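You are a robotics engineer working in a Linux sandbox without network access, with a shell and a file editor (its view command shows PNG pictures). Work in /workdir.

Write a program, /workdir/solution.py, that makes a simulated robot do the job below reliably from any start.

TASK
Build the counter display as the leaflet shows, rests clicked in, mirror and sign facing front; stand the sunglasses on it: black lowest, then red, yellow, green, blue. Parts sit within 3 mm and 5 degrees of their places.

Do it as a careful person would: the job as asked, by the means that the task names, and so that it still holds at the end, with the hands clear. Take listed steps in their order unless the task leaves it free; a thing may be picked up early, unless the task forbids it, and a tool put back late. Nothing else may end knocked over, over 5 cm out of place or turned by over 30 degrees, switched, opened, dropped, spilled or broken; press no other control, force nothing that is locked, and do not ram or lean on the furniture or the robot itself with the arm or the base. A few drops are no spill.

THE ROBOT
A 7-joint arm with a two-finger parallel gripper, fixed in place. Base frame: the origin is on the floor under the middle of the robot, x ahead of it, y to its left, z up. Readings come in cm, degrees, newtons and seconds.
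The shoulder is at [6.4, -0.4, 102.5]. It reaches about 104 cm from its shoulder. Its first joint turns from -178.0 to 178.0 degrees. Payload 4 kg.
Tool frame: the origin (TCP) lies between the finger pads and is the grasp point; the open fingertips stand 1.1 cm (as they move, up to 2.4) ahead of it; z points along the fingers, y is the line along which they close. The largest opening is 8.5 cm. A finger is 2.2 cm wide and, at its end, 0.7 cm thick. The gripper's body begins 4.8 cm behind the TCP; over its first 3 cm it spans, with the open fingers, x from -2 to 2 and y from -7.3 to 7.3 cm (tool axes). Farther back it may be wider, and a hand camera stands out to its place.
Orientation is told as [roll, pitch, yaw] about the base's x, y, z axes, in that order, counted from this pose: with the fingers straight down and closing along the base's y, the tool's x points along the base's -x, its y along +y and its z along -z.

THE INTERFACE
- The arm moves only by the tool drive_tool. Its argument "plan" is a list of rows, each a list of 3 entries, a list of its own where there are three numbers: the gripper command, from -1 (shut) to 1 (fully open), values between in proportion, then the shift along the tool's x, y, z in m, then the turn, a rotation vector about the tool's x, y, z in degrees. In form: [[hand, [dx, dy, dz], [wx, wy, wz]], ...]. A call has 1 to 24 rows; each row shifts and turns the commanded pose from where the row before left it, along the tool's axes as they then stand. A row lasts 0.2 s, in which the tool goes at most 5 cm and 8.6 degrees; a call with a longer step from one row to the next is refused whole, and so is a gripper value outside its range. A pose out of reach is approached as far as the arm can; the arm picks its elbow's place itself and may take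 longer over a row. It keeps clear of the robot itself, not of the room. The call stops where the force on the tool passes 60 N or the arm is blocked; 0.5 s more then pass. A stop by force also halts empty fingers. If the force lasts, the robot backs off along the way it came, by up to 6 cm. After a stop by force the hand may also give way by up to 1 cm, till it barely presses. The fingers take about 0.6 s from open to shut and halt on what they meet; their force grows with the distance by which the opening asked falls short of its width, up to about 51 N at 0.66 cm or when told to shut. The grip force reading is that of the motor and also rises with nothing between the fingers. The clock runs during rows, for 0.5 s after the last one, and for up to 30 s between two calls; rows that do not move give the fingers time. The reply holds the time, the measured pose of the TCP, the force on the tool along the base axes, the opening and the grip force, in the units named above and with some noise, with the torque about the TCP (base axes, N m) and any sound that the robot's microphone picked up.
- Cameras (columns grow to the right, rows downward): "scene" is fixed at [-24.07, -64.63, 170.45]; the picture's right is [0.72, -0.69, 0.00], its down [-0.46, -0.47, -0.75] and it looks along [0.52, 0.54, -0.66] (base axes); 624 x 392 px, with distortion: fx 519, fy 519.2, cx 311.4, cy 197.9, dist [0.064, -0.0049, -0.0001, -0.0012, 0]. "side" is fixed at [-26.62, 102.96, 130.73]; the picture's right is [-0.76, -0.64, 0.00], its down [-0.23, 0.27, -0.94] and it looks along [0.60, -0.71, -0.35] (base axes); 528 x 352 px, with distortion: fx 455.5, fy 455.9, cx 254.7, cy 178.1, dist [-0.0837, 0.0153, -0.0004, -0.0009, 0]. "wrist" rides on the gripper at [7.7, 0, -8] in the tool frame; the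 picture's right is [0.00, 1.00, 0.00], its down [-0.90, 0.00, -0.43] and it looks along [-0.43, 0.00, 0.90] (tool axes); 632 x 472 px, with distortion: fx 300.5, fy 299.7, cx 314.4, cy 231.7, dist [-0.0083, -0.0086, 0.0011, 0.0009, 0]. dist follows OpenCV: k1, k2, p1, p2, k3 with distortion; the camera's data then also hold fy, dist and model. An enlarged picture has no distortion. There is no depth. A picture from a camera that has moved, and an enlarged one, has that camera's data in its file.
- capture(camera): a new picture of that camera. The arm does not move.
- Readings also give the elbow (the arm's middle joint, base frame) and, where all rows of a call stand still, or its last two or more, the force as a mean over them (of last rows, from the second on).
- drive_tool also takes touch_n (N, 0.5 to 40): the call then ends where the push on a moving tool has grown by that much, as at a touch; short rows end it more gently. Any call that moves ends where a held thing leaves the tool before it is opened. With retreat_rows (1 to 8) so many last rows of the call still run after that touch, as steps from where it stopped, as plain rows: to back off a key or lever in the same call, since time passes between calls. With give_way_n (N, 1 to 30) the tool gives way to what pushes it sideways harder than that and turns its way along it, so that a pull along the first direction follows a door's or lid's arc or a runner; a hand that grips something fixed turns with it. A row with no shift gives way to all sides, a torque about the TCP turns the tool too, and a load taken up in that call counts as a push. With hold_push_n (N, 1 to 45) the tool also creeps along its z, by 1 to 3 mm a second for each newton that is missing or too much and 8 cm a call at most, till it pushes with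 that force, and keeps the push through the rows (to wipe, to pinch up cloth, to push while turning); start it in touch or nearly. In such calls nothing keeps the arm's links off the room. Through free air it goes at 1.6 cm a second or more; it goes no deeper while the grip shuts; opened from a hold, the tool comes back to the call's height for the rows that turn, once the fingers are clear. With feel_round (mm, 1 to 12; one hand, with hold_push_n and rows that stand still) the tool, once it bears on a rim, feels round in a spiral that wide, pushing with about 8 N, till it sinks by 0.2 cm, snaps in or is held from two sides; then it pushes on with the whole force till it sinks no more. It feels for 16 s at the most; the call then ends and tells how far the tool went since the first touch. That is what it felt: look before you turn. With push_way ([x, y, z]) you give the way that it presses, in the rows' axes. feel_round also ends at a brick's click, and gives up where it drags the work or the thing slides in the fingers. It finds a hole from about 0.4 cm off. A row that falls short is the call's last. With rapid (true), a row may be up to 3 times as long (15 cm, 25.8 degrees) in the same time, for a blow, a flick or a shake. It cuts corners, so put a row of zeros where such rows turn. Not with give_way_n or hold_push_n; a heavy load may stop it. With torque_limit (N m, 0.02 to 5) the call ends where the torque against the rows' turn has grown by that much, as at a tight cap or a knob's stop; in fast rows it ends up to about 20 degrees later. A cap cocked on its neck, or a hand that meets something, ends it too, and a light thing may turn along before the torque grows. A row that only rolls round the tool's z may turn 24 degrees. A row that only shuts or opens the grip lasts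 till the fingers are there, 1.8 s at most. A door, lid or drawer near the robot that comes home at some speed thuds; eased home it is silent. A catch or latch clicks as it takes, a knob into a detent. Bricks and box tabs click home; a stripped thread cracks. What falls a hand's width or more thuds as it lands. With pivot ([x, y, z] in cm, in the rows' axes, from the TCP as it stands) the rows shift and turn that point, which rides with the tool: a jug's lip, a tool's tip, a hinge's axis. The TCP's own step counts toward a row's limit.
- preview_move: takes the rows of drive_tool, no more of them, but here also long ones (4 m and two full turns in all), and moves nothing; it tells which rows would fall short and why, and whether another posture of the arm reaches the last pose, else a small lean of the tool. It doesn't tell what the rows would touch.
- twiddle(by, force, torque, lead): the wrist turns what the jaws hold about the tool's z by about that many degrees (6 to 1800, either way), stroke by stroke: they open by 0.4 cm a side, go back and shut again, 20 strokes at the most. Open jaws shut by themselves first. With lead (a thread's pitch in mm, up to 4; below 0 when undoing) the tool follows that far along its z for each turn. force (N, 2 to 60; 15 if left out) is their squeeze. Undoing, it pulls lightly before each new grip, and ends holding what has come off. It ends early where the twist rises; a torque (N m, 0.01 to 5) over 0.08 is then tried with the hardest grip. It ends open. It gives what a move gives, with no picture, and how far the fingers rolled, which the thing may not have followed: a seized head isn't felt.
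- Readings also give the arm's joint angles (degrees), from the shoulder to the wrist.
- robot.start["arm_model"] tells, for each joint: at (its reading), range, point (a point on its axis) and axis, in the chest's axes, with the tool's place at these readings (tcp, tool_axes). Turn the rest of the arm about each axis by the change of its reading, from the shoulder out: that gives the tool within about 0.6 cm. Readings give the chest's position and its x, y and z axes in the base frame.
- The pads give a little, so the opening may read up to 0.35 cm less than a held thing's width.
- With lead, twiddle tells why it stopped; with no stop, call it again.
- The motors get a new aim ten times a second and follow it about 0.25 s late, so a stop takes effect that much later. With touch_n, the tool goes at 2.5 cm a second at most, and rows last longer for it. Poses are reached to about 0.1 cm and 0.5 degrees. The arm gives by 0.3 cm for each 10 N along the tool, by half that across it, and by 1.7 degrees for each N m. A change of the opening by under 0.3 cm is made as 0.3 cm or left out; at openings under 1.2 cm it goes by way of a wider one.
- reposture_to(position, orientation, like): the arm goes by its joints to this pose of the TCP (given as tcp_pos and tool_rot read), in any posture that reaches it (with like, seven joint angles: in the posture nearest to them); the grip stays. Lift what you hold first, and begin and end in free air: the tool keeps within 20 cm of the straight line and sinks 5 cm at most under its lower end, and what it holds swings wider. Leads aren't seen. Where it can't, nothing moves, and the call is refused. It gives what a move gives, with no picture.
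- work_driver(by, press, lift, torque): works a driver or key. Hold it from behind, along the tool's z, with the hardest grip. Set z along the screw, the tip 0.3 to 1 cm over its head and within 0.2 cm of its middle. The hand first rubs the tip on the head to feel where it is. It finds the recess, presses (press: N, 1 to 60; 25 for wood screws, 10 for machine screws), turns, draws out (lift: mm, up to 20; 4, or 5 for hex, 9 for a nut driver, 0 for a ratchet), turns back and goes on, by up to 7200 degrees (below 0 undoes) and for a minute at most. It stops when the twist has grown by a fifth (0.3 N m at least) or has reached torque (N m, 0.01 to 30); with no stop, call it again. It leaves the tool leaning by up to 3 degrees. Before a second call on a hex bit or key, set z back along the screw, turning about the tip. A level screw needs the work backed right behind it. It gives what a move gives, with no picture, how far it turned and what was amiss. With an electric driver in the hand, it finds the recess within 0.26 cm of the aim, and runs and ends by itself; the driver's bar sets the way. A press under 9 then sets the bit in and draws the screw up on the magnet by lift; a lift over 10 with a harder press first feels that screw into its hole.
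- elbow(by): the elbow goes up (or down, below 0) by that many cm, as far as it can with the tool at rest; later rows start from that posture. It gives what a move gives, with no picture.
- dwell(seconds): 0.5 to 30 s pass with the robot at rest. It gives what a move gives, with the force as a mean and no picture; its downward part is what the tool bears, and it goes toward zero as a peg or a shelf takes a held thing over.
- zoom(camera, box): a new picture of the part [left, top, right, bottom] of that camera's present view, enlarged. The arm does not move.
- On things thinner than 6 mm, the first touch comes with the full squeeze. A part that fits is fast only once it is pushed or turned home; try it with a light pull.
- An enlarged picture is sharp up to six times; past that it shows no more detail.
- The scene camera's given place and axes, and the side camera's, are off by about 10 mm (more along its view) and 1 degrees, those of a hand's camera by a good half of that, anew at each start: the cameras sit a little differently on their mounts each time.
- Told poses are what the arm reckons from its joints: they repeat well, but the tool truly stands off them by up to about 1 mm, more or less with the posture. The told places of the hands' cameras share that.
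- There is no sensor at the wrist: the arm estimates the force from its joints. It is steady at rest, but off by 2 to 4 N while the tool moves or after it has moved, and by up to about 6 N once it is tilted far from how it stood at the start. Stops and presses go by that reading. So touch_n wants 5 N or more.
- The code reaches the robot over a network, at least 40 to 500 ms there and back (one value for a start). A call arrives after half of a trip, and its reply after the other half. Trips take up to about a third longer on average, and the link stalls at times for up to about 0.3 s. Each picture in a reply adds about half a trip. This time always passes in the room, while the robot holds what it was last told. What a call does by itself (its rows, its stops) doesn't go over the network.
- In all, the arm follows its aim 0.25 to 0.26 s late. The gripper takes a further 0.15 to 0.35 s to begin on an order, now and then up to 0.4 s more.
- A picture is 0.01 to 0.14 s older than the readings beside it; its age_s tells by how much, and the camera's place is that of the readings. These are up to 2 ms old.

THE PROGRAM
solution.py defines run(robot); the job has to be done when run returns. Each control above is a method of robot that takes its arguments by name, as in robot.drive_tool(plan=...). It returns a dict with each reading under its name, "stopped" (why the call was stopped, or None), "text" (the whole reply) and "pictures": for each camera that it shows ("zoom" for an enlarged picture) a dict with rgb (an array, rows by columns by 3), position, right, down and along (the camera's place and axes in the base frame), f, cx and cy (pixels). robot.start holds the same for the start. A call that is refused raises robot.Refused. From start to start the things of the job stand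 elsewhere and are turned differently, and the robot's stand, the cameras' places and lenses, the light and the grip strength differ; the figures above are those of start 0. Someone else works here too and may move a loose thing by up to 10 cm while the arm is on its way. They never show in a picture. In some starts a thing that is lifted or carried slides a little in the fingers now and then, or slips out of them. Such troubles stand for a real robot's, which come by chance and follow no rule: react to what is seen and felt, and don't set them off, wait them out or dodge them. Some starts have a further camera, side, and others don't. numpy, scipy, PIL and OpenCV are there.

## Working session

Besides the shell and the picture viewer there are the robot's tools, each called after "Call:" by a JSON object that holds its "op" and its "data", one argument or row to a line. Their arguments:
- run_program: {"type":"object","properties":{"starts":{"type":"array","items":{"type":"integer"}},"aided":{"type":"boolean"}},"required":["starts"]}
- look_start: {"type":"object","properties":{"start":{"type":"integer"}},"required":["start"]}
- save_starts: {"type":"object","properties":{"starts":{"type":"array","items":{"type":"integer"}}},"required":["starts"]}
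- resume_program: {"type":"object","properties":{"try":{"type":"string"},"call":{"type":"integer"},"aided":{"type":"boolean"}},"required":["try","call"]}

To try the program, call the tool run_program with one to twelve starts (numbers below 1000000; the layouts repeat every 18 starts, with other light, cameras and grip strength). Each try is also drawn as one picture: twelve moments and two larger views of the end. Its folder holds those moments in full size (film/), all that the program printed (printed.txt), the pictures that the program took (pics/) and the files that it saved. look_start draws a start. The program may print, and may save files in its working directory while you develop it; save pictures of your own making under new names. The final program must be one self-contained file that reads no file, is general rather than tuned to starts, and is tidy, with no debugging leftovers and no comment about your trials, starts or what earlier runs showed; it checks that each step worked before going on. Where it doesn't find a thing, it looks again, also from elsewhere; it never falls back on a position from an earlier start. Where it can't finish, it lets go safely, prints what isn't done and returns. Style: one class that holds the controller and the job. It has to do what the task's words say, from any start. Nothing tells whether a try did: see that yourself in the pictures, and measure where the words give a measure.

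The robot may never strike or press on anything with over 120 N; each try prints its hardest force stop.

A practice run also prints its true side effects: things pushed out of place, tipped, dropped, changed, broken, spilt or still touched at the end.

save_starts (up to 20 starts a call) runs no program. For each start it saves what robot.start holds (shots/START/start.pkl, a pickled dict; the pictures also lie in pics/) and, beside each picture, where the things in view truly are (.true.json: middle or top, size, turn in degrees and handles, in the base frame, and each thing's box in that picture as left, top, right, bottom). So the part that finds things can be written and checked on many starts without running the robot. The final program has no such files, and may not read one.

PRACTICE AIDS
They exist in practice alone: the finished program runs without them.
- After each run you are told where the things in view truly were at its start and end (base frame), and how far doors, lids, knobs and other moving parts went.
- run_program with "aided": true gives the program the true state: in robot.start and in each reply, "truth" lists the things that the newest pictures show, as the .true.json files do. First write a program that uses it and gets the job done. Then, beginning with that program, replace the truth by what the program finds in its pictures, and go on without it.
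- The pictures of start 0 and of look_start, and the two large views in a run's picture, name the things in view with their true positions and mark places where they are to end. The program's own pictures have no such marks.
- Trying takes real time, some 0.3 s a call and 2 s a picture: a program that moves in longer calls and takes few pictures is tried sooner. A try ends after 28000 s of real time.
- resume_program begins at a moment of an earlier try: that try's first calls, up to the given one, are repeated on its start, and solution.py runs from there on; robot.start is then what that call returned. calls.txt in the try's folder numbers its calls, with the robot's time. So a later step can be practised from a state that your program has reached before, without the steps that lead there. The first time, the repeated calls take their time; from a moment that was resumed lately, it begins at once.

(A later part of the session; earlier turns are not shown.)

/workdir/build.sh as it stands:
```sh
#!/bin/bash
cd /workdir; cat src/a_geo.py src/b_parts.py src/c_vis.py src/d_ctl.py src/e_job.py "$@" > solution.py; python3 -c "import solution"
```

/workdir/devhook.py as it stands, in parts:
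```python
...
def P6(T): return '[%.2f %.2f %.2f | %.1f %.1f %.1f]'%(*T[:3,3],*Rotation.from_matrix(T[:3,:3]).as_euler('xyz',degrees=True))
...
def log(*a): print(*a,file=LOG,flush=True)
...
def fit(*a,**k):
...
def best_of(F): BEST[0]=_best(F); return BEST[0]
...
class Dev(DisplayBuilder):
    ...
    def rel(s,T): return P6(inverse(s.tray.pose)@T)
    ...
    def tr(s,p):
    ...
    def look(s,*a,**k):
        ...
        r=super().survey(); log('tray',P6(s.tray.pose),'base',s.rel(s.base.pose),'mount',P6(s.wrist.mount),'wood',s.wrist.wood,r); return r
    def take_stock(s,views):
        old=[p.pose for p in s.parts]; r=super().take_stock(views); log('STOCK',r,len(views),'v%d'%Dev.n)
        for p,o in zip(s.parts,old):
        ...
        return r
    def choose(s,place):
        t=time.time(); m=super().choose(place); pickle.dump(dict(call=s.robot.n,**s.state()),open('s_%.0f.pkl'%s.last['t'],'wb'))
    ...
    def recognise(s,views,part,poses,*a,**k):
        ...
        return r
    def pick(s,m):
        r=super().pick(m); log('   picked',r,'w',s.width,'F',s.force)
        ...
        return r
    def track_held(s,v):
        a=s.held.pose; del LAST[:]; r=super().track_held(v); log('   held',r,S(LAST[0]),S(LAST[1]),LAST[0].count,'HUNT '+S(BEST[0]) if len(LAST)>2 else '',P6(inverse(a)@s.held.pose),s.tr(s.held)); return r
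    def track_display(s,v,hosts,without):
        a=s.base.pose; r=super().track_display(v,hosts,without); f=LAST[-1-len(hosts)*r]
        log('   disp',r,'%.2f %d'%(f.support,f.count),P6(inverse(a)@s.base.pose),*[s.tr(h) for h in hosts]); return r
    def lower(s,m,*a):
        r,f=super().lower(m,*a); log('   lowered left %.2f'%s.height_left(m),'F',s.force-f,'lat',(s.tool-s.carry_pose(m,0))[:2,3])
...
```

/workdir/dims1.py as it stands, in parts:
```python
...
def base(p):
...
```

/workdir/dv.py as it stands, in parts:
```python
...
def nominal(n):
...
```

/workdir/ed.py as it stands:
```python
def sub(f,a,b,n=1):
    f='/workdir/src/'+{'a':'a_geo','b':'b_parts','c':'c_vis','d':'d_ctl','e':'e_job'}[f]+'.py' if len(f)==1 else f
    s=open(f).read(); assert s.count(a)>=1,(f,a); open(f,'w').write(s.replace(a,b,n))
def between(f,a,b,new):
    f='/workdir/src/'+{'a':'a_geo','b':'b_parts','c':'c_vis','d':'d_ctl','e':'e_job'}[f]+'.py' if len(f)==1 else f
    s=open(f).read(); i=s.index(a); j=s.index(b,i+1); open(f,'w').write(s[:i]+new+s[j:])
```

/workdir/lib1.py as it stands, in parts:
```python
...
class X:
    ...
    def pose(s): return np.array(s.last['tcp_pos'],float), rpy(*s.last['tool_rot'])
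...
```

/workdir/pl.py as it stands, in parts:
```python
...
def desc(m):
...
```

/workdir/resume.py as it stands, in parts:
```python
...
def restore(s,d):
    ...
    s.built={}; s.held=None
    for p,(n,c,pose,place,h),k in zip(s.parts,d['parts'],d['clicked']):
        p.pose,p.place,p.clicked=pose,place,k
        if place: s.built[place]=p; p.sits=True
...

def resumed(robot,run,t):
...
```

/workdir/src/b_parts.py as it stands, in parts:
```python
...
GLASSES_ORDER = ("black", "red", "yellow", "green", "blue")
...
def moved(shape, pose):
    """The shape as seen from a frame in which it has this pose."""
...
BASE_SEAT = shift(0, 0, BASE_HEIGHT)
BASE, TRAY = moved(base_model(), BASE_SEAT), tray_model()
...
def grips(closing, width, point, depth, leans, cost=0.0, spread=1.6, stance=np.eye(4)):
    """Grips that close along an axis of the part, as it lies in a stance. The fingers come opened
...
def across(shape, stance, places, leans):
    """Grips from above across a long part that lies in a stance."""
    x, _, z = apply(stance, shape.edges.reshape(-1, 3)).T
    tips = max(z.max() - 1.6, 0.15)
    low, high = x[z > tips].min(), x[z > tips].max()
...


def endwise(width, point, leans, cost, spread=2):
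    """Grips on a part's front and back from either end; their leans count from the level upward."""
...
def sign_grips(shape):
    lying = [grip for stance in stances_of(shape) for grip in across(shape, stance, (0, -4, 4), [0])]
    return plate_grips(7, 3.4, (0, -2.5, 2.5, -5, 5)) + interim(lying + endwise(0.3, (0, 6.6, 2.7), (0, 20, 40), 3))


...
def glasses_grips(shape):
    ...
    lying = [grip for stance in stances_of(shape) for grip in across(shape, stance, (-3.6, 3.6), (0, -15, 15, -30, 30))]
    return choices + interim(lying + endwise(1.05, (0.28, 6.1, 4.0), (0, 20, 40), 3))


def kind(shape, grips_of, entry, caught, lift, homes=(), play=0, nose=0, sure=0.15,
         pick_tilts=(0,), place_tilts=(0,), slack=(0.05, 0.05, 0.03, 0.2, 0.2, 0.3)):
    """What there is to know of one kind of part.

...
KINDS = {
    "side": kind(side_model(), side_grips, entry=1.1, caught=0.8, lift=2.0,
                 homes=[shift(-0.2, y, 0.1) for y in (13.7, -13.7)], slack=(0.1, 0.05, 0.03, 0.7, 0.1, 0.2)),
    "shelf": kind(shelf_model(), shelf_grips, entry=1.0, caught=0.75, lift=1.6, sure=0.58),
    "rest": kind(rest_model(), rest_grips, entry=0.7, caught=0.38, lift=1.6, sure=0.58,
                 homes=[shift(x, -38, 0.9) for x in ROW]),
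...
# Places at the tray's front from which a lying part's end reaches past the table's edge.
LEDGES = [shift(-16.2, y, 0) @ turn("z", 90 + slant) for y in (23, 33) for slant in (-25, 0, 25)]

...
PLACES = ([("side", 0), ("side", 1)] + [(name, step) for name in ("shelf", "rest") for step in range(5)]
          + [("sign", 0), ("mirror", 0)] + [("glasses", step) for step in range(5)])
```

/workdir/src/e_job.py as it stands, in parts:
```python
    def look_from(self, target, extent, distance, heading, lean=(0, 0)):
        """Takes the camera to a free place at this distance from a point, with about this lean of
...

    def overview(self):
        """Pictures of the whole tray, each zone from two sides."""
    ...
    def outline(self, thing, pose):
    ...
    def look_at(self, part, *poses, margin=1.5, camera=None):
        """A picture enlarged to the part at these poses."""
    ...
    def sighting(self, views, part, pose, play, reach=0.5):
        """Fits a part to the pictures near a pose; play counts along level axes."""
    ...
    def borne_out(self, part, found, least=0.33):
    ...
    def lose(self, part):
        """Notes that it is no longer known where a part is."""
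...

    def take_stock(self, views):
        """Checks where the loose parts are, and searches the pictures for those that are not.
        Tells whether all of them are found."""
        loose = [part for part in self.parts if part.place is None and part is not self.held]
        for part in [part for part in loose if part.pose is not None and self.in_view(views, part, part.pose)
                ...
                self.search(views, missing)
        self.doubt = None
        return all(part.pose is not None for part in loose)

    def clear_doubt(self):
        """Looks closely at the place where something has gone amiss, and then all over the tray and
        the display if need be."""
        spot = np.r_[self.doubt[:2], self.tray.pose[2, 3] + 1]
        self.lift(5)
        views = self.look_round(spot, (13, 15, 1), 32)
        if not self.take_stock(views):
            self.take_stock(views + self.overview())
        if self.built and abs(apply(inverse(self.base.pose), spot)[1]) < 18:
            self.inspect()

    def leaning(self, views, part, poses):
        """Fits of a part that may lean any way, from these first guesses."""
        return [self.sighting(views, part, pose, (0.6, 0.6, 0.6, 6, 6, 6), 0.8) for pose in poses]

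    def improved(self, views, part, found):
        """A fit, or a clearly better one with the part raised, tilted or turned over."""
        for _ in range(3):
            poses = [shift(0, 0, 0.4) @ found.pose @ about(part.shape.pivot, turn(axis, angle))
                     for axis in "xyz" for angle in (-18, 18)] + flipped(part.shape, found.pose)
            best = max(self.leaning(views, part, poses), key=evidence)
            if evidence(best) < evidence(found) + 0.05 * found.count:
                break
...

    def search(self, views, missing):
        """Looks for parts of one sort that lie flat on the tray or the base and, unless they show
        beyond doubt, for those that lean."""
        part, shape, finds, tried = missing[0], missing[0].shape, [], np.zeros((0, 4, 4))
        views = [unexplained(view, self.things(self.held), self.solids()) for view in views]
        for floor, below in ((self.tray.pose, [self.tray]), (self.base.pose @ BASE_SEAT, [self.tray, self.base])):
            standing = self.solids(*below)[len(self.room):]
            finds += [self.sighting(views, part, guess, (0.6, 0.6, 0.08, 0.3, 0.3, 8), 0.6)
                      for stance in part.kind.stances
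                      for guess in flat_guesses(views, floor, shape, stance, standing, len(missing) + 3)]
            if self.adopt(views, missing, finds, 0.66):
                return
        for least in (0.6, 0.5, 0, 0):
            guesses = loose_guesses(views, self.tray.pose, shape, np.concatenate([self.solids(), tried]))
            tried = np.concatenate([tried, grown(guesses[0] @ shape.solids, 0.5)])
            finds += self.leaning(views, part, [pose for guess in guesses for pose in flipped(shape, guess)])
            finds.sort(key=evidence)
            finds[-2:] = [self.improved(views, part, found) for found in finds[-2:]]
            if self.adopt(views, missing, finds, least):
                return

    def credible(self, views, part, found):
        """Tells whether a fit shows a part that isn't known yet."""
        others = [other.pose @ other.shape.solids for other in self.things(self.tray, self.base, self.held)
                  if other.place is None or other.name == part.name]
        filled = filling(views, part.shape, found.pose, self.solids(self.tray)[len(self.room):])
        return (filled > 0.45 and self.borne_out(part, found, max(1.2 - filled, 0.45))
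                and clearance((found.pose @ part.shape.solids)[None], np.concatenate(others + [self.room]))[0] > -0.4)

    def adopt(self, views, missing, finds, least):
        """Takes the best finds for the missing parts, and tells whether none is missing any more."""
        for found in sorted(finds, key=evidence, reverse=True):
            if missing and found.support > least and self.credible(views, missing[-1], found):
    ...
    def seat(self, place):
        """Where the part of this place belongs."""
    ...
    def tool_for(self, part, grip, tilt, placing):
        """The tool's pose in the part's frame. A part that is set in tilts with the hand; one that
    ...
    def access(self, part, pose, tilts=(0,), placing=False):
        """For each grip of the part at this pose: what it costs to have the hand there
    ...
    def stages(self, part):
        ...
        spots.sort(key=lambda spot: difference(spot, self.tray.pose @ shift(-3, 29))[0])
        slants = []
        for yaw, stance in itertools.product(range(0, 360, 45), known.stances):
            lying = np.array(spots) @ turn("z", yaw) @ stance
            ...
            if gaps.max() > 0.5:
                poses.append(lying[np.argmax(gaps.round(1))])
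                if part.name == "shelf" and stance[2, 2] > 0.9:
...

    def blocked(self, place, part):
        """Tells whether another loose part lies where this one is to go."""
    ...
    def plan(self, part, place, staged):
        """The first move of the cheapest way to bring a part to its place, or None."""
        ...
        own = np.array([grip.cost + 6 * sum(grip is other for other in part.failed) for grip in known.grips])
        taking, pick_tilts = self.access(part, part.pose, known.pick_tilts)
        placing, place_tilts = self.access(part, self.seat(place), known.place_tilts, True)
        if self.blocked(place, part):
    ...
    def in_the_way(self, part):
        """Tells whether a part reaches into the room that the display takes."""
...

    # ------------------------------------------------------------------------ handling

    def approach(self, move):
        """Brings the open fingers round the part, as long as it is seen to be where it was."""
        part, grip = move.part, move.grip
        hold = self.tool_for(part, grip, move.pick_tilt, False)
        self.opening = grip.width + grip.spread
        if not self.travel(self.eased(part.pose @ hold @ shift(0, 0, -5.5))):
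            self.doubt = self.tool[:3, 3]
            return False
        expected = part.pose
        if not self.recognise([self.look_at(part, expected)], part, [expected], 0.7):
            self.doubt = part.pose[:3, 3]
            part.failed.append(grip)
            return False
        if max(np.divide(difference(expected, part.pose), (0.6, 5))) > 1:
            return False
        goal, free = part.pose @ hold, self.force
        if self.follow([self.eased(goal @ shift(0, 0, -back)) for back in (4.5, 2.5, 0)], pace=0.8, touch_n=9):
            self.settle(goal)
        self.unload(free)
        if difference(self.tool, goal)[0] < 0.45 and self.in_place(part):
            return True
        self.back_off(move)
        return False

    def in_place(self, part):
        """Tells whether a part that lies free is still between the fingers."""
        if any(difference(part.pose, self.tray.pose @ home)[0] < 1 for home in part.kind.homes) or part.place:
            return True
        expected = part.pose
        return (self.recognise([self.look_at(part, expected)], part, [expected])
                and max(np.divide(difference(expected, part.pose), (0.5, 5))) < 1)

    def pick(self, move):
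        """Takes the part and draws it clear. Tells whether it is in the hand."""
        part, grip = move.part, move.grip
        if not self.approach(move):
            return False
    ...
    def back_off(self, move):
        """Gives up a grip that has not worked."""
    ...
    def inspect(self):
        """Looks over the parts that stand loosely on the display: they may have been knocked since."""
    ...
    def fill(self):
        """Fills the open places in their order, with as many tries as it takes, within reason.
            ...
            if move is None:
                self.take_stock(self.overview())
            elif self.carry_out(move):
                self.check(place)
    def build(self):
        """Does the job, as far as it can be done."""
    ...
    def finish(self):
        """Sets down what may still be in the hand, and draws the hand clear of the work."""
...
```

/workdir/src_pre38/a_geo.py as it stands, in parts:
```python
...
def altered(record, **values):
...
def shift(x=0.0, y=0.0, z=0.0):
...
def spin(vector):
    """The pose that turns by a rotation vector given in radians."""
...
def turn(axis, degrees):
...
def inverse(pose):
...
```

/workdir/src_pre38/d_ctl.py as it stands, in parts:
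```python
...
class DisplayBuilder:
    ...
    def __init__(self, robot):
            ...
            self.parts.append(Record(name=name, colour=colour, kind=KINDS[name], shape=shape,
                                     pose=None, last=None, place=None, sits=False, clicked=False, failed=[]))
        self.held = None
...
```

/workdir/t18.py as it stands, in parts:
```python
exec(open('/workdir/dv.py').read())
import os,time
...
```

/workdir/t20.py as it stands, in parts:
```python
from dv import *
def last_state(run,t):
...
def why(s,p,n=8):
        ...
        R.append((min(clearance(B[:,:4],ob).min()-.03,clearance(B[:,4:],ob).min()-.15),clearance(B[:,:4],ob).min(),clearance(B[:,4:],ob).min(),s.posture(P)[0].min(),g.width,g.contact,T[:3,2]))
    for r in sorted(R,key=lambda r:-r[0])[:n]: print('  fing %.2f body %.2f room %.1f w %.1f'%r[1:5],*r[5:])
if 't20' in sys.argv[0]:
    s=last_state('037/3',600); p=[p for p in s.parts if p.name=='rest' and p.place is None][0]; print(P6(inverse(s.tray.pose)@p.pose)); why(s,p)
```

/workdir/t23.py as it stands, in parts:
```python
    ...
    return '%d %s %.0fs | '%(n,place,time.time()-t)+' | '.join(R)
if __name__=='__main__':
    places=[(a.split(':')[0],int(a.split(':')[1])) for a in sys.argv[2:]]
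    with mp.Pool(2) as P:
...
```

```bash
cd /workdir && export OMP_NUM_THREADS=1 && cat > t24.py <<'EOF'
exec(open('/workdir/t23.py').read().split("if __name__=='__main__':\n    places")[0])
exec(open('/workdir/t20.py').read().split("if 't20'")[0].replace('from dv import *',''))
for place in (('sign',0),('glasses',1)):
    s=nominal(0); p=upto(s,place); st=p.kind.stances[0]
    p.pose=s.tray.pose@shift(2,30,0)@turn('z',10)@st
    print(place,'take',np.sort(s.access(p,p.pose,p.kind.pick_tilts)[0])[:4]); why(s,p,3)
    for L in LEDGES[:3]:
        p.pose=s.tray.pose@L@st
        print(' ledge',P6(L),'set',np.sort(s.access(p,p.pose,placing=True)[0])[:3],'retake',np.sort(s.access(p,p.pose)[0])[:12])
        ob=s.solids(p)
        for g in p.kind.grips[-12:]:
            T=p.pose@g.pose; P=np.array([T,T@shift(0,0,-2)]); B=P[:,None]@hand_boxes(g.width+g.spread)
            if T[0,2]>0: print('    ',T[:3,2],'fing %.2f body %.2f'%(clearance(B[:,:4],ob).min(),clearance(B[:,4:],ob).min()),[x[0].round() for x in s.posture(P)])
EOF
python t24.py
```

```text
('sign', 0) take [0. 0. 0. 0.]
  fing 0.37 body 2.00 room 12.7 w 3.4 [0.  0.  1.7] [-0. -0. -1.]
  fing 0.37 body 2.00 room 12.7 w 3.4 [0.  0.  1.7] [-0. -0. -1.]
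  fing 0.37 body 2.00 room 14.5 w 3.4 [ 0.  -4.   1.7] [-0. -0. -1.]
 ledge [-16.20 23.00 0.00 | 0.0 0.0 65.0] set [0. 0. 0.] retake [0.   0.   0.   0.   0.   0.   0.28 0.28 0.28 0.28 0.28 0.28]
     [ 0.91 -0.42 -0.  ] fing 0.29 body 2.00 [np.float64(9.0), np.float64(95.0), np.float64(97.0)]
     [ 0.91 -0.42 -0.  ] fing 0.29 body 2.00 [np.float64(9.0), np.float64(95.0), np.float64(-83.0)]
     [ 1.   -0.09 -0.  ] fing 0.53 body 2.00 [np.float64(13.0), np.float64(87.0), np.float64(81.0)]
     [ 1.   -0.09 -0.  ] fing 0.53 body 2.00 [np.float64(13.0), np.float64(87.0), np.float64(-99.0)]
     [ 0.97  0.26 -0.  ] fing 0.38 body 2.00 [np.float64(11.0), np.float64(87.0), np.float64(59.0)]
     [ 0.97  0.26 -0.  ] fing 0.38 body 2.00 [np.float64(11.0), np.float64(87.0), np.float64(-121.0)]
 ledge [-16.20 23.00 0.00 | 0.0 0.0 90.0] set [0. 0. 0.] retake [0.   0.   0.   0.   0.   0.   0.   0.   0.28 0.28 0.28 0.28]
     [ 1.  0. -0.] fing 0.81 body 2.00 [np.float64(14.0), np.float64(84.0), np.float64(71.0)]
     [ 1.  0. -0.] fing 0.81 body 2.00 [np.float64(14.0), np.float64(84.0), np.float64(-109.0)]
     [ 0.94  0.34 -0.  ] fing 0.53 body 2.00 [np.float64(7.0), np.float64(87.0), np.float64(47.0)]
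     [ 0.94  0.34 -0.  ] fing 0.53 body 2.00 [np.float64(7.0), np.float64(87.0), np.float64(-133.0)]
     [ 0.77  0.64 -0.  ] fing 0.45 body 2.00 [np.float64(1.0), np.float64(111.0), np.float64(22.0)]
     [ 0.77  0.64 -0.  ] fing 0.45 body 2.00 [np.float64(1.0), np.float64(111.0), np.float64(-158.0)]
 ledge [-16.20 23.00 0.00 | 0.0 0.0 115.0] set [0. 0. 0.] retake [0.   0.   0.   0.   0.   0.   0.28 0.28 0.28 0.28 0.28 0.28]
     [ 0.91  0.42 -0.  ] fing -0.55 body 2.00 [np.float64(4.0), np.float64(90.0), np.float64(34.0)]
     [ 0.91  0.42 -0.  ] fing -0.55 body 2.00 [np.float64(4.0), np.float64(90.0), np.float64(-146.0)]
     [ 0.71  0.71 -0.  ] fing -0.57 body 0.92 [np.float64(-12.0), np.float64(135.0), np.float64(12.0)]
     [ 0.71  0.71 -0.  ] fing -0.57 body 1.45 [np.float64(-12.0), np.float64(135.0), np.float64(-168.0)]
     [ 0.42  0.91 -0.  ] fing -0.37 body -0.64 [np.float64(2.0), np.float64(101.0), np.float64(159.0)]
     [ 0.42  0.91 -0.  ] fing -0.37 body 0.26 [np.float64(2.0), np.float64(101.0), np.float64(-21.0)]
('glasses', 1) take [inf inf inf inf]
  fing 0.49 body 2.00 room 14.1 w 4.8 [-0.39 -3.6   2.41] [ 0. -0. -1.]
  fing 0.49 body 2.00 room 14.1 w 4.8 [-0.39 -3.6   2.41] [ 0. -0. -1.]
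  fing 0.49 body 2.00 room 10.7 w 4.8 [-0.39  3.6   2.41] [ 0. -0. -1.]
 ledge [-16.20 23.00 0.00 | 0.0 0.0 65.0] set [0. 0. 0.] retake [0. 0. 0. 0. 0. 0. 0. 0. 0. 0. 0. 0.]
     [ 0.91 -0.42 -0.  ] fing 0.03 body 2.00 [np.float64(9.0), np.float64(94.0), np.float64(97.0)]
     [ 0.91 -0.42 -0.  ] fing 0.03 body 2.00 [np.float64(9.0), np.float64(94.0), np.float64(-83.0)]
     [ 1.   -0.09 -0.  ] fing 0.27 body 2.00 [np.float64(13.0), np.float64(86.0), np.float64(80.0)]
     [ 1.   -0.09 -0.  ] fing 0.27 body 2.00 [np.float64(13.0), np.float64(86.0), np.float64(-100.0)]
     [ 0.97  0.26 -0.01] fing 0.12 body 2.00 [np.float64(10.0), np.float64(87.0), np.float64(58.0)]
     [ 0.97  0.26 -0.01] fing 0.12 body 2.00 [np.float64(10.0), np.float64(87.0), np.float64(-122.0)]
 ledge [-16.20 23.00 0.00 | 0.0 0.0 90.0] set [0. 0. 0.] retake [0. 0. 0. 0. 0. 0. 0. 0. 0. 0. 0. 0.]
     [ 1. -0. -0.] fing 0.38 body 2.00 [np.float64(14.0), np.float64(83.0), np.float64(71.0)]
     [ 1. -0. -0.] fing 0.38 body 2.00 [np.float64(14.0), np.float64(83.0), np.float64(-109.0)]
     [ 0.94  0.34 -0.  ] fing 0.09 body 2.00 [np.float64(6.0), np.float64(88.0), np.float64(46.0)]
     [ 0.94  0.34 -0.  ] fing 0.09 body 2.00 [np.float64(6.0), np.float64(88.0), np.float64(-134.0)]
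     [ 0.77  0.64 -0.01] fing 0.00 body 2.00 [np.float64(-1.0), np.float64(113.0), np.float64(21.0)]
     [ 0.77  0.64 -0.01] fing 0.00 body 2.00 [np.float64(-1.0), np.float64(113.0), np.float64(-159.0)]
 ledge [-16.20 23.00 0.00 | 0.0 0.0 115.0] set [0. 0. 0.] retake [0. 0. 0. 0. 0. 0. 0. 0. 0. 0. 0. 0.]
     [ 0.91  0.42 -0.  ] fing -0.50 body 1.65 [np.float64(3.0), np.float64(91.0), np.float64(33.0)]
     [ 0.91  0.42 -0.  ] fing -0.50 body 1.65 [np.float64(3.0), np.float64(91.0), np.float64(-147.0)]
     [ 0.71  0.71 -0.  ] fing -0.65 body 0.44 [np.float64(-15.0), np.float64(143.0), np.float64(13.0)]
     [ 0.71  0.71 -0.  ] fing -0.65 body 0.91 [np.float64(-15.0), np.float64(143.0), np.float64(-167.0)]
     [ 0.42  0.91 -0.01] fing -0.65 body -0.46 [np.float64(1.0), np.float64(102.0), np.float64(159.0)]
     [ 0.42  0.91 -0.01] fing -0.65 body 0.04 [np.float64(1.0), np.float64(102.0), np.float64(-21.0)]
```

```bash
cd /workdir && export OMP_NUM_THREADS=1 && cat > p3.py <<'EOF'
from ed import *
sub('b','endwise(0.3, (0, 6.6, 2.7), (0, 20, 40), 3)','endwise(0.3, (0, 6.9, 3.4), (30, 40, 50), 3)')
sub('b','endwise(1.05, (0.28, 6.1, 4.0), (0, 20, 40), 3)','endwise(1.05, (0.28, 6.3, 4.3), (25, 35, 45), 3)')
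sub('b','for y in (23, 33) for slant in (-25, 0, 25)]','for y in (24, 33) for slant in (-35, -15, 15, 35)]')
sub('e','''        taking, pick_tilts = self.access(part, part.pose, known.pick_tilts)
''','''        taking, pick_tilts = self.access(part, part.pose, known.pick_tilts if part.pose[2, 2] > 0.9 else (0,))
''')
EOF
python p3.py; time python t23.py 0,2,6,7,13 sign:0 glasses:1 glasses:4
```

```text
0 ('sign', 0) 10s | [1. 0. 0.] w3.4 $58>(-15,34) w0.3 $46 | [-1.  0.  0.] w3.4 $58>(-16,22) w0.3 $46
2 ('sign', 0) 10s | [1. 0. 0.] w3.4 $58>(-15,34) w0.3 $46 | [-1.  0.  0.] w3.4 $58>(-16,22) w0.3 $46
6 ('sign', 0) 5s | [1. 0. 0.] NONE | [-1.  0.  0.] NONE
7 ('sign', 0) 10s | [1. 0. 0.] w3.4 $58>(-15,25) w0.3 $46 | [-1.  0.  0.] w3.4 $58>(-15,23) w0.3 $46
13 ('sign', 0) 10s | [1. 0. 0.] w3.4 $58>(-15,34) w0.3 $46 | [-1.  0.  0.] w3.4 $58>(-16,22) w0.3 $46
0 ('glasses', 1) 5s | [1. 0. 0.] w4.8 $41>(-15,26) w1.1 $28>(-15,-25) w1.3 $0 | [-1.   0.   0.2] w4.8 $29>(-15,22) w0.4 $16
2 ('glasses', 1) 5s | [1. 0. 0.] w4.8 $41>(-15,35) w1.1 $28>(-15,-25) w1.3 $0 | [-1.   0.   0.2] w4.8 $29>(-15,22) w0.4 $16
6 ('glasses', 1) 5s | [1. 0. 0.] w4.8 $42>(-15,26) w1.1 $27>(-15,-25) w1.3 $0 | [-1.   0.   0.2] w4.8 $31>(-15,35) w0.4 $17
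7 ('glasses', 1) 5s | [1. 0. 0.] w4.8 $41>(-16,36) w1.1 $28>(-15,-25) w1.3 $1 | [-1.   0.   0.2] w4.8 $34>(-15,35) w0.4 $21
13 ('glasses', 1) 5s | [1. 0. 0.] w4.8 $40>(-15,35) w1.1 $27>(-15,-25) w1.3 $0 | [-1.   0.   0.2] w4.8 $29>(-15,22) w0.4 $16
0 ('glasses', 4) 6s | [1. 0. 0.] w4.8 $51>(-15,26) w1.1 $38>(-15,-25) w0.4 $9 | [-1.   0.   0.2] w4.8 $31>(-15,22) w0.4 $18
2 ('glasses', 4) 6s | [1. 0. 0.] w4.8 $51>(-15,35) w1.1 $38>(-15,-25) w0.4 $9 | [-1.   0.   0.2] w4.8 $31>(-15,22) w0.4 $18
6 ('glasses', 4) 5s | [1. 0. 0.] w4.8 $51>(-15,26) w1.1 $37>(-15,-25) w0.4 $9 | [-1.   0.   0.2] w4.8 $33>(-15,35) w0.4 $18
7 ('glasses', 4) 5s | [1. 0. 0.] w4.8 $51>(-16,36) w1.1 $37>(-15,-25) w0.4 $11 | [-1.   0.   0.2] w4.8 $36>(-15,35) w0.4 $23
13 ('glasses', 4) 6s | [1. 0. 0.] w4.8 $50>(-15,35) w1.1 $37>(-15,-25) w0.4 $9 | [-1.   0.   0.2] w4.8 $31>(-15,22) w0.4 $18
real	0m53.459s
user	1m33.586s
sys	0m4.273s
```

```bash
cd /workdir && export OMP_NUM_THREADS=1 && cat > t24.py <<'EOF'
exec(open('/workdir/t23.py').read().split("if __name__=='__main__':\n    places")[0])
for n in (0,6):
  for place in (('sign',0),):
    s=nominal(n); p=upto(s,place); st=p.kind.stances[0]
    print(n,'final',s.access(p,s.seat(place),(0,),True)[0][-12:])
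    for L in LEDGES:
      for flip in (0,180):
        p.pose=s.tray.pose@L@turn('z',flip)@st
        print(' ledge',P6(L),flip,'retake',s.access(p,p.pose)[0][-12:].round())
EOF
python t24.py
```

```text
0 final [ inf  inf  inf  inf  inf 6.03  inf  inf  inf  inf 5.67 5.67]
 ledge [-16.20 24.00 0.00 | 0.0 0.0 55.0] 0 retake [inf inf inf inf inf inf  8.  8.  8.  8.  9.  9.]
 ledge [-16.20 24.00 0.00 | 0.0 0.0 55.0] 180 retake [inf inf inf inf inf inf inf inf inf inf inf inf]
 ledge [-16.20 24.00 0.00 | 0.0 0.0 75.0] 0 retake [inf inf inf inf inf inf 10. 10. 13. 13. 16. 16.]
 ledge [-16.20 24.00 0.00 | 0.0 0.0 75.0] 180 retake [11. 11. inf inf inf inf inf inf inf inf inf inf]
 ledge [-16.20 24.00 0.00 | 0.0 0.0 105.0] 0 retake [inf inf inf inf inf inf inf inf inf inf inf inf]
 ledge [-16.20 24.00 0.00 | 0.0 0.0 105.0] 180 retake [ 8.  8.  8.  8.  8.  8. inf inf inf inf inf inf]
 ledge [-16.20 24.00 0.00 | 0.0 0.0 125.0] 0 retake [inf inf inf inf inf inf inf inf inf inf inf inf]
 ledge [-16.20 24.00 0.00 | 0.0 0.0 125.0] 180 retake [ 8.  8.  8.  8.  8.  8. inf inf inf inf inf inf]
 ledge [-16.20 33.00 0.00 | 0.0 0.0 55.0] 0 retake [inf inf inf inf inf inf  8.  8.  8.  8.  8.  8.]
 ledge [-16.20 33.00 0.00 | 0.0 0.0 55.0] 180 retake [inf inf inf inf inf inf inf inf inf inf inf inf]
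 ledge [-16.20 33.00 0.00 | 0.0 0.0 75.0] 0 retake [inf inf inf inf inf inf  8.  8.  9.  9. 12. 12.]
 ledge [-16.20 33.00 0.00 | 0.0 0.0 75.0] 180 retake [inf inf inf inf inf inf inf inf inf inf inf inf]
 ledge [-16.20 33.00 0.00 | 0.0 0.0 105.0] 0 retake [inf inf inf inf inf inf inf inf inf inf inf inf]
 ledge [-16.20 33.00 0.00 | 0.0 0.0 105.0] 180 retake [ 8.  8.  8.  8.  8.  8. inf inf inf inf inf inf]
 ledge [-16.20 33.00 0.00 | 0.0 0.0 125.0] 0 retake [inf inf inf inf inf inf inf inf inf inf inf inf]
 ledge [-16.20 33.00 0.00 | 0.0 0.0 125.0] 180 retake [ 8.  8.  8.  8.  8.  8. inf inf inf inf inf inf]
6 final [ inf  inf  inf  inf  inf 5.67  inf  inf  inf  inf 5.67 5.67]
 ledge [-16.20 24.00 0.00 | 0.0 0.0 55.0] 0 retake [inf inf inf inf inf inf  8.  8.  8.  8.  8.  8.]
 ledge [-16.20 24.00 0.00 | 0.0 0.0 55.0] 180 retake [inf inf inf inf inf inf inf inf inf inf inf inf]
 ledge [-16.20 24.00 0.00 | 0.0 0.0 75.0] 0 retake [inf inf inf inf inf inf  8.  8.  8.  8. 10. 10.]
 ledge [-16.20 24.00 0.00 | 0.0 0.0 75.0] 180 retake [inf inf inf inf inf inf inf inf inf inf inf inf]
 ledge [-16.20 24.00 0.00 | 0.0 0.0 105.0] 0 retake [inf inf inf inf inf inf inf inf inf inf inf inf]
 ledge [-16.20 24.00 0.00 | 0.0 0.0 105.0] 180 retake [ 8.  8.  8.  8. inf inf inf inf inf inf inf inf]
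 ledge [-16.20 24.00 0.00 | 0.0 0.0 125.0] 0 retake [inf inf inf inf inf inf inf inf inf inf inf inf]
 ledge [-16.20 24.00 0.00 | 0.0 0.0 125.0] 180 retake [ 8.  8.  8.  8.  8.  8. inf inf inf inf inf inf]
 ledge [-16.20 33.00 0.00 | 0.0 0.0 55.0] 0 retake [inf inf inf inf inf inf  8.  8.  8.  8.  8.  8.]
 ledge [-16.20 33.00 0.00 | 0.0 0.0 55.0] 180 retake [inf inf inf inf inf inf inf inf inf inf inf inf]
 ledge [-16.20 33.00 0.00 | 0.0 0.0 75.0] 0 retake [inf inf inf inf inf inf  8.  8.  8.  8.  8.  8.]
 ledge [-16.20 33.00 0.00 | 0.0 0.0 75.0] 180 retake [inf inf inf inf inf inf inf inf inf inf inf inf]
 ledge [-16.20 33.00 0.00 | 0.0 0.0 105.0] 0 retake [inf inf inf inf inf inf 12. 12. inf inf inf inf]
 ledge [-16.20 33.00 0.00 | 0.0 0.0 105.0] 180 retake [ 8.  8. inf inf inf inf inf inf inf inf inf inf]
 ledge [-16.20 33.00 0.00 | 0.0 0.0 125.0] 0 retake [inf inf inf inf inf inf inf inf inf inf inf inf]
 ledge [-16.20 33.00 0.00 | 0.0 0.0 125.0] 180 retake [ 8.  8.  8.  8.  8.  8. inf inf inf inf inf inf]
```

```bash
cd /workdir && export OMP_NUM_THREADS=1 && cat > p4.py <<'EOF'
from ed import *
sub('b','(0, 6.9, 3.4), (30, 40, 50), 3)','(0, 6.9, 3.4), (40, 50, 60), 3)')
sub('b','for slant in (-35, -15, 15, 35)]','for slant in (-40, -20, 20, 40)]')
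sub('b','across(shape, stance, (0, -4, 4), [0])]','across(shape, stance, (0, -4, 4), (0, -8, 8))]')
sub('b','tips = max(z.max() - 1.6, 0.15)','tips = max(z.max() - 1.6, min(z.max() / 5, 0.15))')
sub('b','''def kind(shape,''','''def varied(choices, shape, random, count=600):
    """Grips for tight places: like some of the given ones, but leaning otherwise, shifted along the
    part and less wide open."""
    def gaps(grip, opening, pieces):
        return clearance((grip.pose @ hand_boxes(opening))[pieces, None], shape.solids)

    result = []
    for grip in random.choice(choices, count):
        lean, aside, back = random.uniform((-20, -0.8, 0), (20, 0.8, 0.6))
        pose = about(grip.contact, spin(np.radians(lean) * grip.pose[:3, 1])) @ grip.pose @ shift(aside, 0, -back)
        grip = altered(grip, pose=pose, spread=0.7, play=0.7, cost=grip.cost + 4, final=False)
        if gaps(grip, grip.width + 0.5, slice(None)).min() > 0 and gaps(grip, grip.width - 0.8, [0, 2]).max() < -0.2:
            result.append(grip)
    return result


def kind(shape,''')
sub('d','''pose=None, last=None, place=None, sits=False, clicked=False, failed=[]))''','''pose=None, last=None, hunch=None, place=None, sits=False, clicked=False,
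                                     failed=[]))''')
sub('d','''        self.doubt = None
''','''        self.doubt = None
        self.random = np.random.default_rng(0)
''')
between('e','    def look_from','    def overview','''    def look_from(self, target, extent, distance, heading, lean, earlier=()):
        """Takes the camera to a free place at this distance from a point, with about this lean of
        the tool but not that of an earlier view, and pictures a box of this half size round the point."""
        sight = np.radians(7)
        spot = self.wrist_seat[:3, 3] + distance * np.array([-np.sin(sight), 0, np.cos(sight)])
        changes = sorted(itertools.product(range(-40, 41, 5), repeat=2), key=np.linalg.norm)
        poses = np.array([turn("x", lean[0] + a) @ turn("y", lean[1] + b) @ turn("z", heading) @ DOWN
                          for a, b in changes])
        poses[:, :3, 3] = target - poses[:, :3, :3] @ spot
        merit = np.minimum(self.posture(poses)[0], 1) + self.gaps(poses, 3)
        for view in earlier:
            merit -= 0.3 * ((poses @ self.wrist_seat)[:, :3, 2] @ view.told[:3, 2] > np.cos(np.radians(20)))
        self.travel(poses[np.argmax(merit.round(1))])
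        return self.look(target + CORNERS[:, :3] * extent)

    def look_round(self, spot, extent, distance):
        """Pictures of a spot from three sides."""
        heading, views = 90 * round(attitude(self.aim)[1] / 90), []
        for lean in ((22, -5), (0, -32), (-22, -5)):
            views.append(self.look_from(spot, extent, distance, heading, lean, views))
        return views

''')
between('e','    def take_stock','        loose = [part','''    def take_stock(self, views):
        """Checks where the loose parts are, and searches the pictures for those that are not."""
''')
between('e','''        self.doubt = None
        return all(part.pose is not None for part in loose)''','    def leaning','''        self.doubt = None

    def find_parts(self, views):
        """Takes stock, and looks closely at what may be a part that has fallen or leans.
        Tells whether all parts are found."""
        self.track_group(views, self.things(self.held))
        self.take_stock(views)
        for part in [part for part in self.parts if part.hunch is not None]:
            part.pose = None
            self.search(self.look_round(self.outline(part, part.hunch).mean(0), (9, 9, 4), 24), [part])
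            part.hunch = None
        return all(part.pose is not None for part in self.parts)

    def clear_doubt(self):
        """Looks round the place where something has gone amiss, and then all over the tray and
        the display if need be."""
        spot = np.r_[self.doubt[:2], self.tray.pose[2, 3] + 2]
        self.lift(5)
        views = self.look_round(spot, (14, 17, 2), 32)
        if not self.find_parts(views):
            self.find_parts(views + self.overview())
        if self.built and abs(apply(inverse(self.base.pose), spot)[1]) < 18:
            self.inspect()

''')
between('e','    def search','    def credible','''    def search(self, views, missing):
        """Looks for parts of one sort that lie flat on the tray or the base and, unless they show
        beyond doubt, for those that lean. The likeliest pose of those is kept as a hunch."""
        part, shape, tried = missing[0], missing[0].shape, np.zeros((0, 4, 4))
        views = [unexplained(view, self.things(self.held), self.solids()) for view in views]
        finds = [] if part.hunch is None else self.leaning(views, part, flipped(shape, part.hunch))
        for floor, below in ((self.tray.pose, [self.tray]), (self.base.pose @ BASE_SEAT, [self.tray, self.base])):
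            standing = self.solids(*below)[len(self.room):]
            finds += [self.sighting(views, part, guess, (0.6, 0.6, 0.08, 0.3, 0.3, 8), 0.6)
                      for stance in part.kind.stances
                      for guess in flat_guesses(views, floor, shape, stance, standing, len(missing) + 3)]
            if self.adopt(views, missing, finds, 0.66):
                return
        for least in (0.6, 0.5, 0, 0):
            guesses = loose_guesses(views, self.tray.pose, shape, np.concatenate([self.solids(), tried]))
            if not len(tried):
                part.hunch = guesses[0]
            tried = np.concatenate([tried, grown(guesses[0] @ shape.solids, 0.5)])
            finds += self.leaning(views, part, [pose for guess in guesses for pose in flipped(shape, guess)])
            finds.sort(key=evidence)
            finds[-2:] = [self.improved(views, part, found) for found in finds[-2:]]
            if self.adopt(views, missing, finds, least):
                part.hunch = part.pose
                return

''')
between('e','    def credible','    def adopt','''    def credible(self, views, part, found):
        """Tells whether a fit shows a part that isn't known yet and that rests on something."""
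        others = [other.pose @ other.shape.solids for other in self.things(self.tray, self.base, self.held)
                  if other.place is None or other.name == part.name]
        filled = filling(views, part.shape, found.pose, self.solids(self.tray)[len(self.room):])
        body = (found.pose @ part.shape.solids)[None]
        return (filled > 0.45 and self.borne_out(part, found, max(1.2 - filled, 0.45))
                and clearance(body, np.concatenate(others + [self.room]))[0] > -0.4
                and clearance(body, self.solids())[0] < 0.7)

''')
between('e','    def track_display','    def track_held','''    def track_group(self, views, members):
        """Fits things that stand level and move as one to the pictures. Tells whether they are seen."""
        frame = members[0].pose
        shapes = [moved(member.shape, inverse(frame) @ member.pose) for member in members]
        cover = self.solids(*members)
        near, wide = (stiffness((play, play, 0.06, 0.03, 0.03, 1.5 * play)) for play in (0.25, 1.5))
        found = fit(views, shapes, frame, near, cover, 0.5)
        if found.support < 0.62:
            finds = [found, fit(views, shapes, frame, wide, cover, 2.0)]
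            finds += [fit(views, shapes, found.pose @ shift(x, y), near, cover, 0.4)
                      for x, y in ((0, 0.6), (0, -0.6), (0.6, 0), (-0.6, 0))]
            best = best_of(finds)
            found = best if best.support > found.support + 0.05 else found
        if found.support < 0.4 or found.count < 30:
            return False
        for member in members:
            member.pose = levelled(found.pose) @ inverse(frame) @ member.pose
        return True

    def track_display(self, view, hosts, without):
        """Fits the base with all that stands on it to a picture, and then the hosts one by one."""
        if self.track_group([view], [self.base] + [part for part in self.built.values() if part is not without]):
            for host in hosts:
                found = fit([view], [host.shape], host.pose, stiffness(host.kind.slack), self.solids(host), 0.3)
                if found.support > 0.4:
                    host.pose = found.pose

''')
sub('e','''        slants = []
''','''        drops = []
''')
between('e','''                poses.append(lying[np.argmax(gaps.round(1))])''','    def blocked','''                pose = lying[np.argmax(gaps.round(1))]
                drops.append((shift(0, 0, 0.25) @ pose, pose))
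                if part.name == "shelf" and stance[2, 2] > 0.9:
                    drops += [(pose @ about((1.5 * side, 0, 0), turn("y", 50 * side)), pose) for side in (-1, 1)]
        return [(pose, pose) for pose in poses] + drops

''')
between('e','    def choose','    # ------------------------------------------------------------------------ handling','''    def improvise(self, part):
        """Adds to the usual grips some that can take the part where it lies."""
        usual = KINDS[part.name]
        part.kind = altered(usual, grips=varied(usual.grips, usual.shape, self.random))
        costs = self.access(part, part.pose)[0]
        part.kind.grips = usual.grips + [part.kind.grips[index] for index in np.argsort(costs)[:16]]

    def choose(self, place):
        """The best next move toward filling a place: straight there if that can be done well, else by
        way of a stage. A part that has fallen onto the display comes first, since the next one might
        shut it in."""
        name, number = place
        parts = [self.built[place]] if place in self.built else [
            part for part in self.parts if part.name == name and part.place is None
            and part.pose is not None and part.colour in (None, GLASSES_ORDER[number])]
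        fallen = [part for part in parts if self.in_the_way(part)]
        for group, way in itertools.product((fallen, parts), ("straight", "staged", "improvised")):
            for part in group if way == "improvised" else ():
                self.improvise(part)
            moves = [move for move in (self.plan(part, place, way != "straight") for part in group) if move]
            best = min(moves, key=lambda move: move.cost, default=None)
            if best and (way != "straight" or best.grip.final):
                return best
        return None

''')
between('e','    def approach','    def pick','''    def approach(self, move):
        """Brings the open fingers round the part, as long as it is seen to be where it was. A hand
        that closes upward would see the part edge on, so it looks from higher up."""
        part, grip, expected = move.part, move.grip, move.part.pose
        hold = self.tool_for(part, grip, move.pick_tilt, False)
        edge_on = abs((expected @ hold)[2, 1]) > 0.8
        self.opening = grip.width + grip.spread
        if not self.travel(self.eased(shift(0, 0, 9 * edge_on) @ expected @ hold @ shift(0, 0, -5.5))):
            self.doubt = self.tool[:3, 3]
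            return False
        if not self.recognise([self.look_at(part, expected)], part, [expected], 0.7):
            self.doubt = part.pose[:3, 3]
            part.failed.append(grip)
            return False
        if max(np.divide(difference(expected, part.pose), (0.6, 5))) > 1:
            return False
        goal, free = part.pose @ hold, self.force
        if edge_on:
            self.travel(self.eased(goal @ shift(0, 0, -5.5)))
        if self.follow([self.eased(goal @ shift(0, 0, -back)) for back in (4.5, 2.5, 0)], pace=0.8, touch_n=9):
            self.settle(goal)
        self.unload(free)
        if difference(self.tool, goal)[0] < 0.45 and (edge_on or self.in_place(part)):
            return True
        self.back_off(move)
        return False

    def in_place(self, part):
        """Tells whether a part that lies free is still between the fingers."""
        if any(difference(part.pose, self.tray.pose @ home)[0] < 1 for home in part.kind.homes) or part.place:
            return True
        expected = part.pose
        return (self.recognise([self.look_at(part, expected)], part, [expected])
                and max(np.divide(difference(expected, part.pose), (0.5, 5))) < 1)

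''')
sub('e','''                self.take_stock(self.overview())
''','''                self.find_parts(self.overview())
''')
sub('/workdir/devhook.py','''        old=[p.pose for p in s.parts]; r=super().take_stock(views); log''','''        old=[p.pose for p in s.parts]; super().take_stock(views); r=all(p.pose is not None for p in s.parts); log''')
between('/workdir/devhook.py','    def track_display','    def lower','''    def track_group(s,V,members):
        a=members[0].pose; r=super().track_group(V,members); f=LAST[-1]
        log('   disp' if members[0] is s.base else '   TRAY',r,'%.2f %d'%(f.support,f.count),P6(inverse(a)@members[0].pose)); return r
    def search(s,V,missing):
        M=list(missing); close=M[0].hunch is not None; t=time.time(); super().search(V,missing)
        for p in M: log('  search',p.name,p.colour or '','close' if close else '','v%d'%Dev.n,'%.0fs'%(time.time()-t),None if p.pose is None else s.rel(p.pose),s.tr(p),'' if p.hunch is None else 'hunch'+s.rel(p.hunch))
''')
EOF
python p4.py && time python t23.py 0,6,13 sign:0 && python - <<'EOF'
exec(open('/workdir/t23.py').read().split("if __name__=='__main__':\n    places")[0])
exec(open('/workdir/t20.py').read().split("if 't20'")[0].replace('from dv import *',''))
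s=last_state('037/3',600); p=[p for p in s.parts if p.name=='rest' and p.place is None][0]; print(P6(inverse(s.tray.pose)@p.pose))
for q in s.built.values(): q.sits=True
for k in range(3):
    t=time.time(); m=s.choose(('rest',4)); print(m and desc(m),time.time()-t, len(p.kind.grips)); p.kind=KINDS['rest']
EOF
```

```text
0 ('sign', 0) 11s | [1. 0. 0.] w3.4 $58>(-16,22) w0.3 $43 | [-1.  0.  0.] w3.4 $58>(-16,22) w0.3 $43
6 ('sign', 0) 5s | [1. 0. 0.] NONE | [-1.  0.  0.] NONE
13 ('sign', 0) 11s | [1. 0. 0.] w3.4 $58>(-16,22) w0.3 $43 | [-1.  0.  0.] w3.4 $58>(-15,23) w0.3 $43
[-11.58 -31.46 1.00 | 90.0 -25.1 -39.1]
None 5.531931161880493 194
re y-0 l-58 c- t0/0 $38>stage w0.3 5.962760925292969 194
None 6.175605535507202 194
real	0m16.953s
user	0m25.499s
sys	0m2.062s
```

```bash
cd /workdir && export OMP_NUM_THREADS=1 && cat > p5.py <<'EOF'
from ed import *
sub('b','across(shape, stance, (0, -4, 4), (0, -8, 8))]','across(shape, stance, (0, -4, 4), range(-30, 31, 10))]')
sub('e','''        part.kind = altered(usual, grips=varied(usual.grips, usual.shape, self.random))
        costs = self.access(part, part.pose)[0]
        part.kind.grips = usual.grips + [part.kind.grips[index] for index in np.argsort(costs)[:16]]
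''','''        downward = [grip for grip in usual.grips if (part.pose @ grip.pose)[2, 2] < 0]
        part.kind = altered(usual, grips=varied(downward or usual.grips, usual.shape, self.random))
        costs = self.access(part, part.pose)[0]
        part.kind.grips = usual.grips + [part.kind.grips[index] for index in np.argsort(costs)[:30]]
''')
sub('b','random, count=600)','random, count=1500)')
for f in ('/workdir/dv.py','/workdir/resume.py'):
    sub(f,'''    for p,(n,c,pose,place,h),k in zip(s.parts,d['parts'],d['clicked']):
''','''    pool,s.parts=s.parts,[]
    for (n,c,pose,place,h),k in zip(d['parts'],d['clicked']):
        p=[q for q in pool if (q.name,q.colour)==(n,c) and all(q is not o for o in s.parts)][0]; s.parts.append(p)
''')
EOF
python p5.py; grep -n "DROP\|GAVE" runs/037_start3/log.txt runs/037_start12/log.txt runs/037_start0/log.txt | cut -c1-150; ls runs/037_start3/s_* | tr '\n' ' ' | sed 's/runs.037_start3.//g'; echo; ls runs/037_start12/s_* | tr '\n' ' ' | sed 's/runs.037_start12.//g'; cat e1.py
```

```text
runs/037_start3/log.txt:51:DROP c55 side 1 row 0 of 4 [0.81 -8.54 3.71 | -0.3 -0.1 0.1] w 0.76
runs/037_start3/log.txt:71:DROP c82 shelf 0 row 2 of 13 [-9.60 22.24 11.56 | 0.2 0.1 -0.2] w 0.0
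runs/037_start3/log.txt:171:DROP c192 shelf 4 row 0 of 15 [5.80 27.99 8.71 | 0.3 -0.4 -0.4] w 0.0
runs/037_start3/log.txt:203:DROP c232 rest 0 row 12 of 56 [-14.27 -28.29 11.04 | -0.2 0.6 85.2] w 0.0
runs/037_start3/log.txt:307:GAVE UP rest 4
runs/037_start3/log.txt:312:DROP c376 sign 0 row 1 of 18 [14.90 28.34 14.46 | 5.0 -11.6 -0.2] w 0.0
runs/037_start3/log.txt:328:GAVE UP sign 0
runs/037_start3/log.txt:333:DROP c406 mirror 0 row 2 of 14 [16.20 -28.82 18.51 | -1.2 -9.5 -0.0] w 0.0
runs/037_start3/log.txt:352:GAVE UP mirror 0
runs/037_start3/log.txt:377:DROP c460 glasses 1 row 5 of 11 [-8.15 -7.22 11.08 | 0.2 -1.4 -0.2] w 0.0
runs/037_start3/log.txt:501:GAVE UP glasses 1
runs/037_start3/log.txt:511:GAVE UP glasses 2
runs/037_start3/log.txt:516:DROP c636 glasses 3 row 8 of 13 [2.74 -2.39 16.61 | 0.2 -2.1 0.4] w 0.0
runs/037_start3/log.txt:802:GAVE UP glasses 4
runs/037_start12/log.txt:51:DROP c54 side 1 row 1 of 4 [0.84 -8.23 3.89 | 0.2 0.3 -0.1] w 0.0
runs/037_start12/log.txt:136:DROP c168 shelf 1 row 1 of 13 [-3.41 27.84 13.23 | 0.1 -0.1 -0.1] w 0.0
runs/037_start12/log.txt:215:DROP c256 shelf 4 row 1 of 15 [4.54 27.87 12.54 | 0.3 -0.4 -0.2] w 0.0
runs/037_start12/log.txt:247:DROP c298 rest 0 row 8 of 15 [-11.17 -7.26 11.10 | 0.0 0.2 -1.1] w 0.0
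runs/037_start12/log.txt:361:GAVE UP rest 4
runs/037_start12/log.txt:366:DROP c437 sign 0 row 8 of 19 [-9.77 10.13 14.64 | 0.1 -3.1 -0.9] w 0.0
runs/037_start12/log.txt:393:GAVE UP sign 0
runs/037_start12/log.txt:398:DROP c477 mirror 0 row 1 of 14 [14.60 -28.53 14.51 | 0.2 -0.2 -0.2] w 0.0
runs/037_start12/log.txt:431:DROP c530 glasses 0 row 1 of 13 [1.92 -23.61 12.32 | -0.3 2.6 -0.4] w 0.0
runs/037_start12/log.txt:463:DROP c569 glasses 1 row 5 of 11 [-8.54 -7.30 11.14 | 0.0 -1.2 -1.4] w 0.0
runs/037_start12/log.txt:657:GAVE UP glasses 4
runs/037_start0/log.txt:31:DROP c31 side 0 row 0 of 4 [0.88 8.52 3.77 | -0.1 0.2 -0.0] w 0.0
runs/037_start0/log.txt:107:DROP c129 shelf 0 row 7 of 13 [-9.64 2.39 11.51 | 0.1 0.3 0.3] w 0.0
runs/037_start0/log.txt:298:DROP c331 shelf 4 row 5 of 15 [2.89 17.51 17.61 | 0.2 -0.3 -0.2] w 0.0
runs/037_start0/log.txt:382:DROP c429 rest 2 row 1 of 16 [-3.08 -38.03 14.10 | 0.1 0.1 -0.2] w 0.0
runs/037_start0/log.txt:457:DROP c531 rest 4 row 2 of 34 [-1.65 29.11 18.18 | 20.3 89.7 -160.0] w 0.0
runs/037_start0/log.txt:491:DROP c579 sign 0 row 6 of 19 [-3.51 15.56 14.68 | -0.3 -5.1 -0.1] w 0.0
runs/037_start0/log.txt:514:GAVE UP sign 0
runs/037_start0/log.txt:519:DROP c615 mirror 0 row 10 of 14 [12.92 -0.93 21.53 | 0.2 0.0 0.3] w 0.0
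runs/037_start0/log.txt:545:GAVE UP mirror 0
runs/037_start0/log.txt:570:DROP c674 glasses 1 row 0 of 11 [-15.15 -25.16 10.27 | 0.5 4.1 -0.3] w 0.0
runs/037_start0/log.txt:600:DROP c714 glasses 2 row 9 of 14 [-0.54 -0.00 16.70 | -0.0 -3.2 -0.0] w 0.0
runs/037_start0/log.txt:630:GAVE UP glasses 2
s_1016.pkl s_1027.pkl s_1039.pkl s_105.pkl s_1051.pkl s_1065.pkl s_1077.pkl s_1089.pkl s_1121.pkl s_1141.pkl s_119.pkl s_1224.pkl s_1273.pkl s_1383.pkl s_141.pkl s_1429.pkl s_1448.pkl s_1493.pkl s_1504.pkl s_1510.pkl s_1516.pkl s_1522.pkl s_1528.pkl s_1534.pkl s_1540.pkl s_1545.pkl s_1553.pkl s_1565.pkl s_1574.pkl s_166.pkl s_176.pkl s_206.pkl s_237.pkl s_265.pkl s_297.pkl s_315.pkl s_324.pkl s_355.pkl s_376.pkl s_387.pkl s_434.pkl s_471.pkl s_508.pkl s_548.pkl s_581.pkl s_602.pkl s_612.pkl s_645.pkl s_666.pkl s_676.pkl s_727.pkl s_74.pkl s_764.pkl s_783.pkl s_813.pkl s_857.pkl s_913.pkl s_972.pkl s_999.pkl 
s_1014.pkl s_1034.pkl s_1047.pkl s_1093.pkl s_1113.pkl s_112.pkl s_1137.pkl s_1157.pkl s_1219.pkl s_1279.pkl s_1318.pkl s_1357.pkl s_139.pkl s_1460.pkl s_1499.pkl s_1534.pkl s_201.pkl s_274.pkl s_310.pkl s_348.pkl s_369.pkl s_381.pkl s_418.pkl s_453.pkl s_488.pkl s_510.pkl s_521.pkl s_560.pkl s_582.pkl s_617.pkl s_656.pkl s_703.pkl s_748.pkl s_790.pkl s_80.pkl s_828.pkl s_858.pkl s_880.pkl s_916.pkl s_943.pkl s_957.pkl @guarded
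def run(robot):
    s=resumed(robot,'034/25',68)
    p=s.parts[0]
    p.pose=shift(1,-5,2)@p.pose
    s.lose(p); s.set_opening(3.0)
    global PLACES
    PLACES=PLACES[:2]
    print(s.fill())
    s.finish()
```

```bash
cd /workdir && cat > mk.sh <<'EOF'
#!/bin/bash
# mk.sh RUN T NAME NUM : resume after a drop
cat > e1.py <<EOT
@guarded
def run(robot):
    s=resumed(robot,'$1',$2)
    if s.held: s.lose(s.held); s.set_opening(3.0)
    PLACES[:]=[p for p in PLACES if p in s.built or p==('$3',$4)]
    print(s.fill())
    s.finish()
EOT
./build.sh devhook.py resume.py e1.py; rm -f log.txt moves.txt
EOF
chmod +x mk.sh; ./mk.sh 037/3 783 glasses 1
```

```text
(no output)
```

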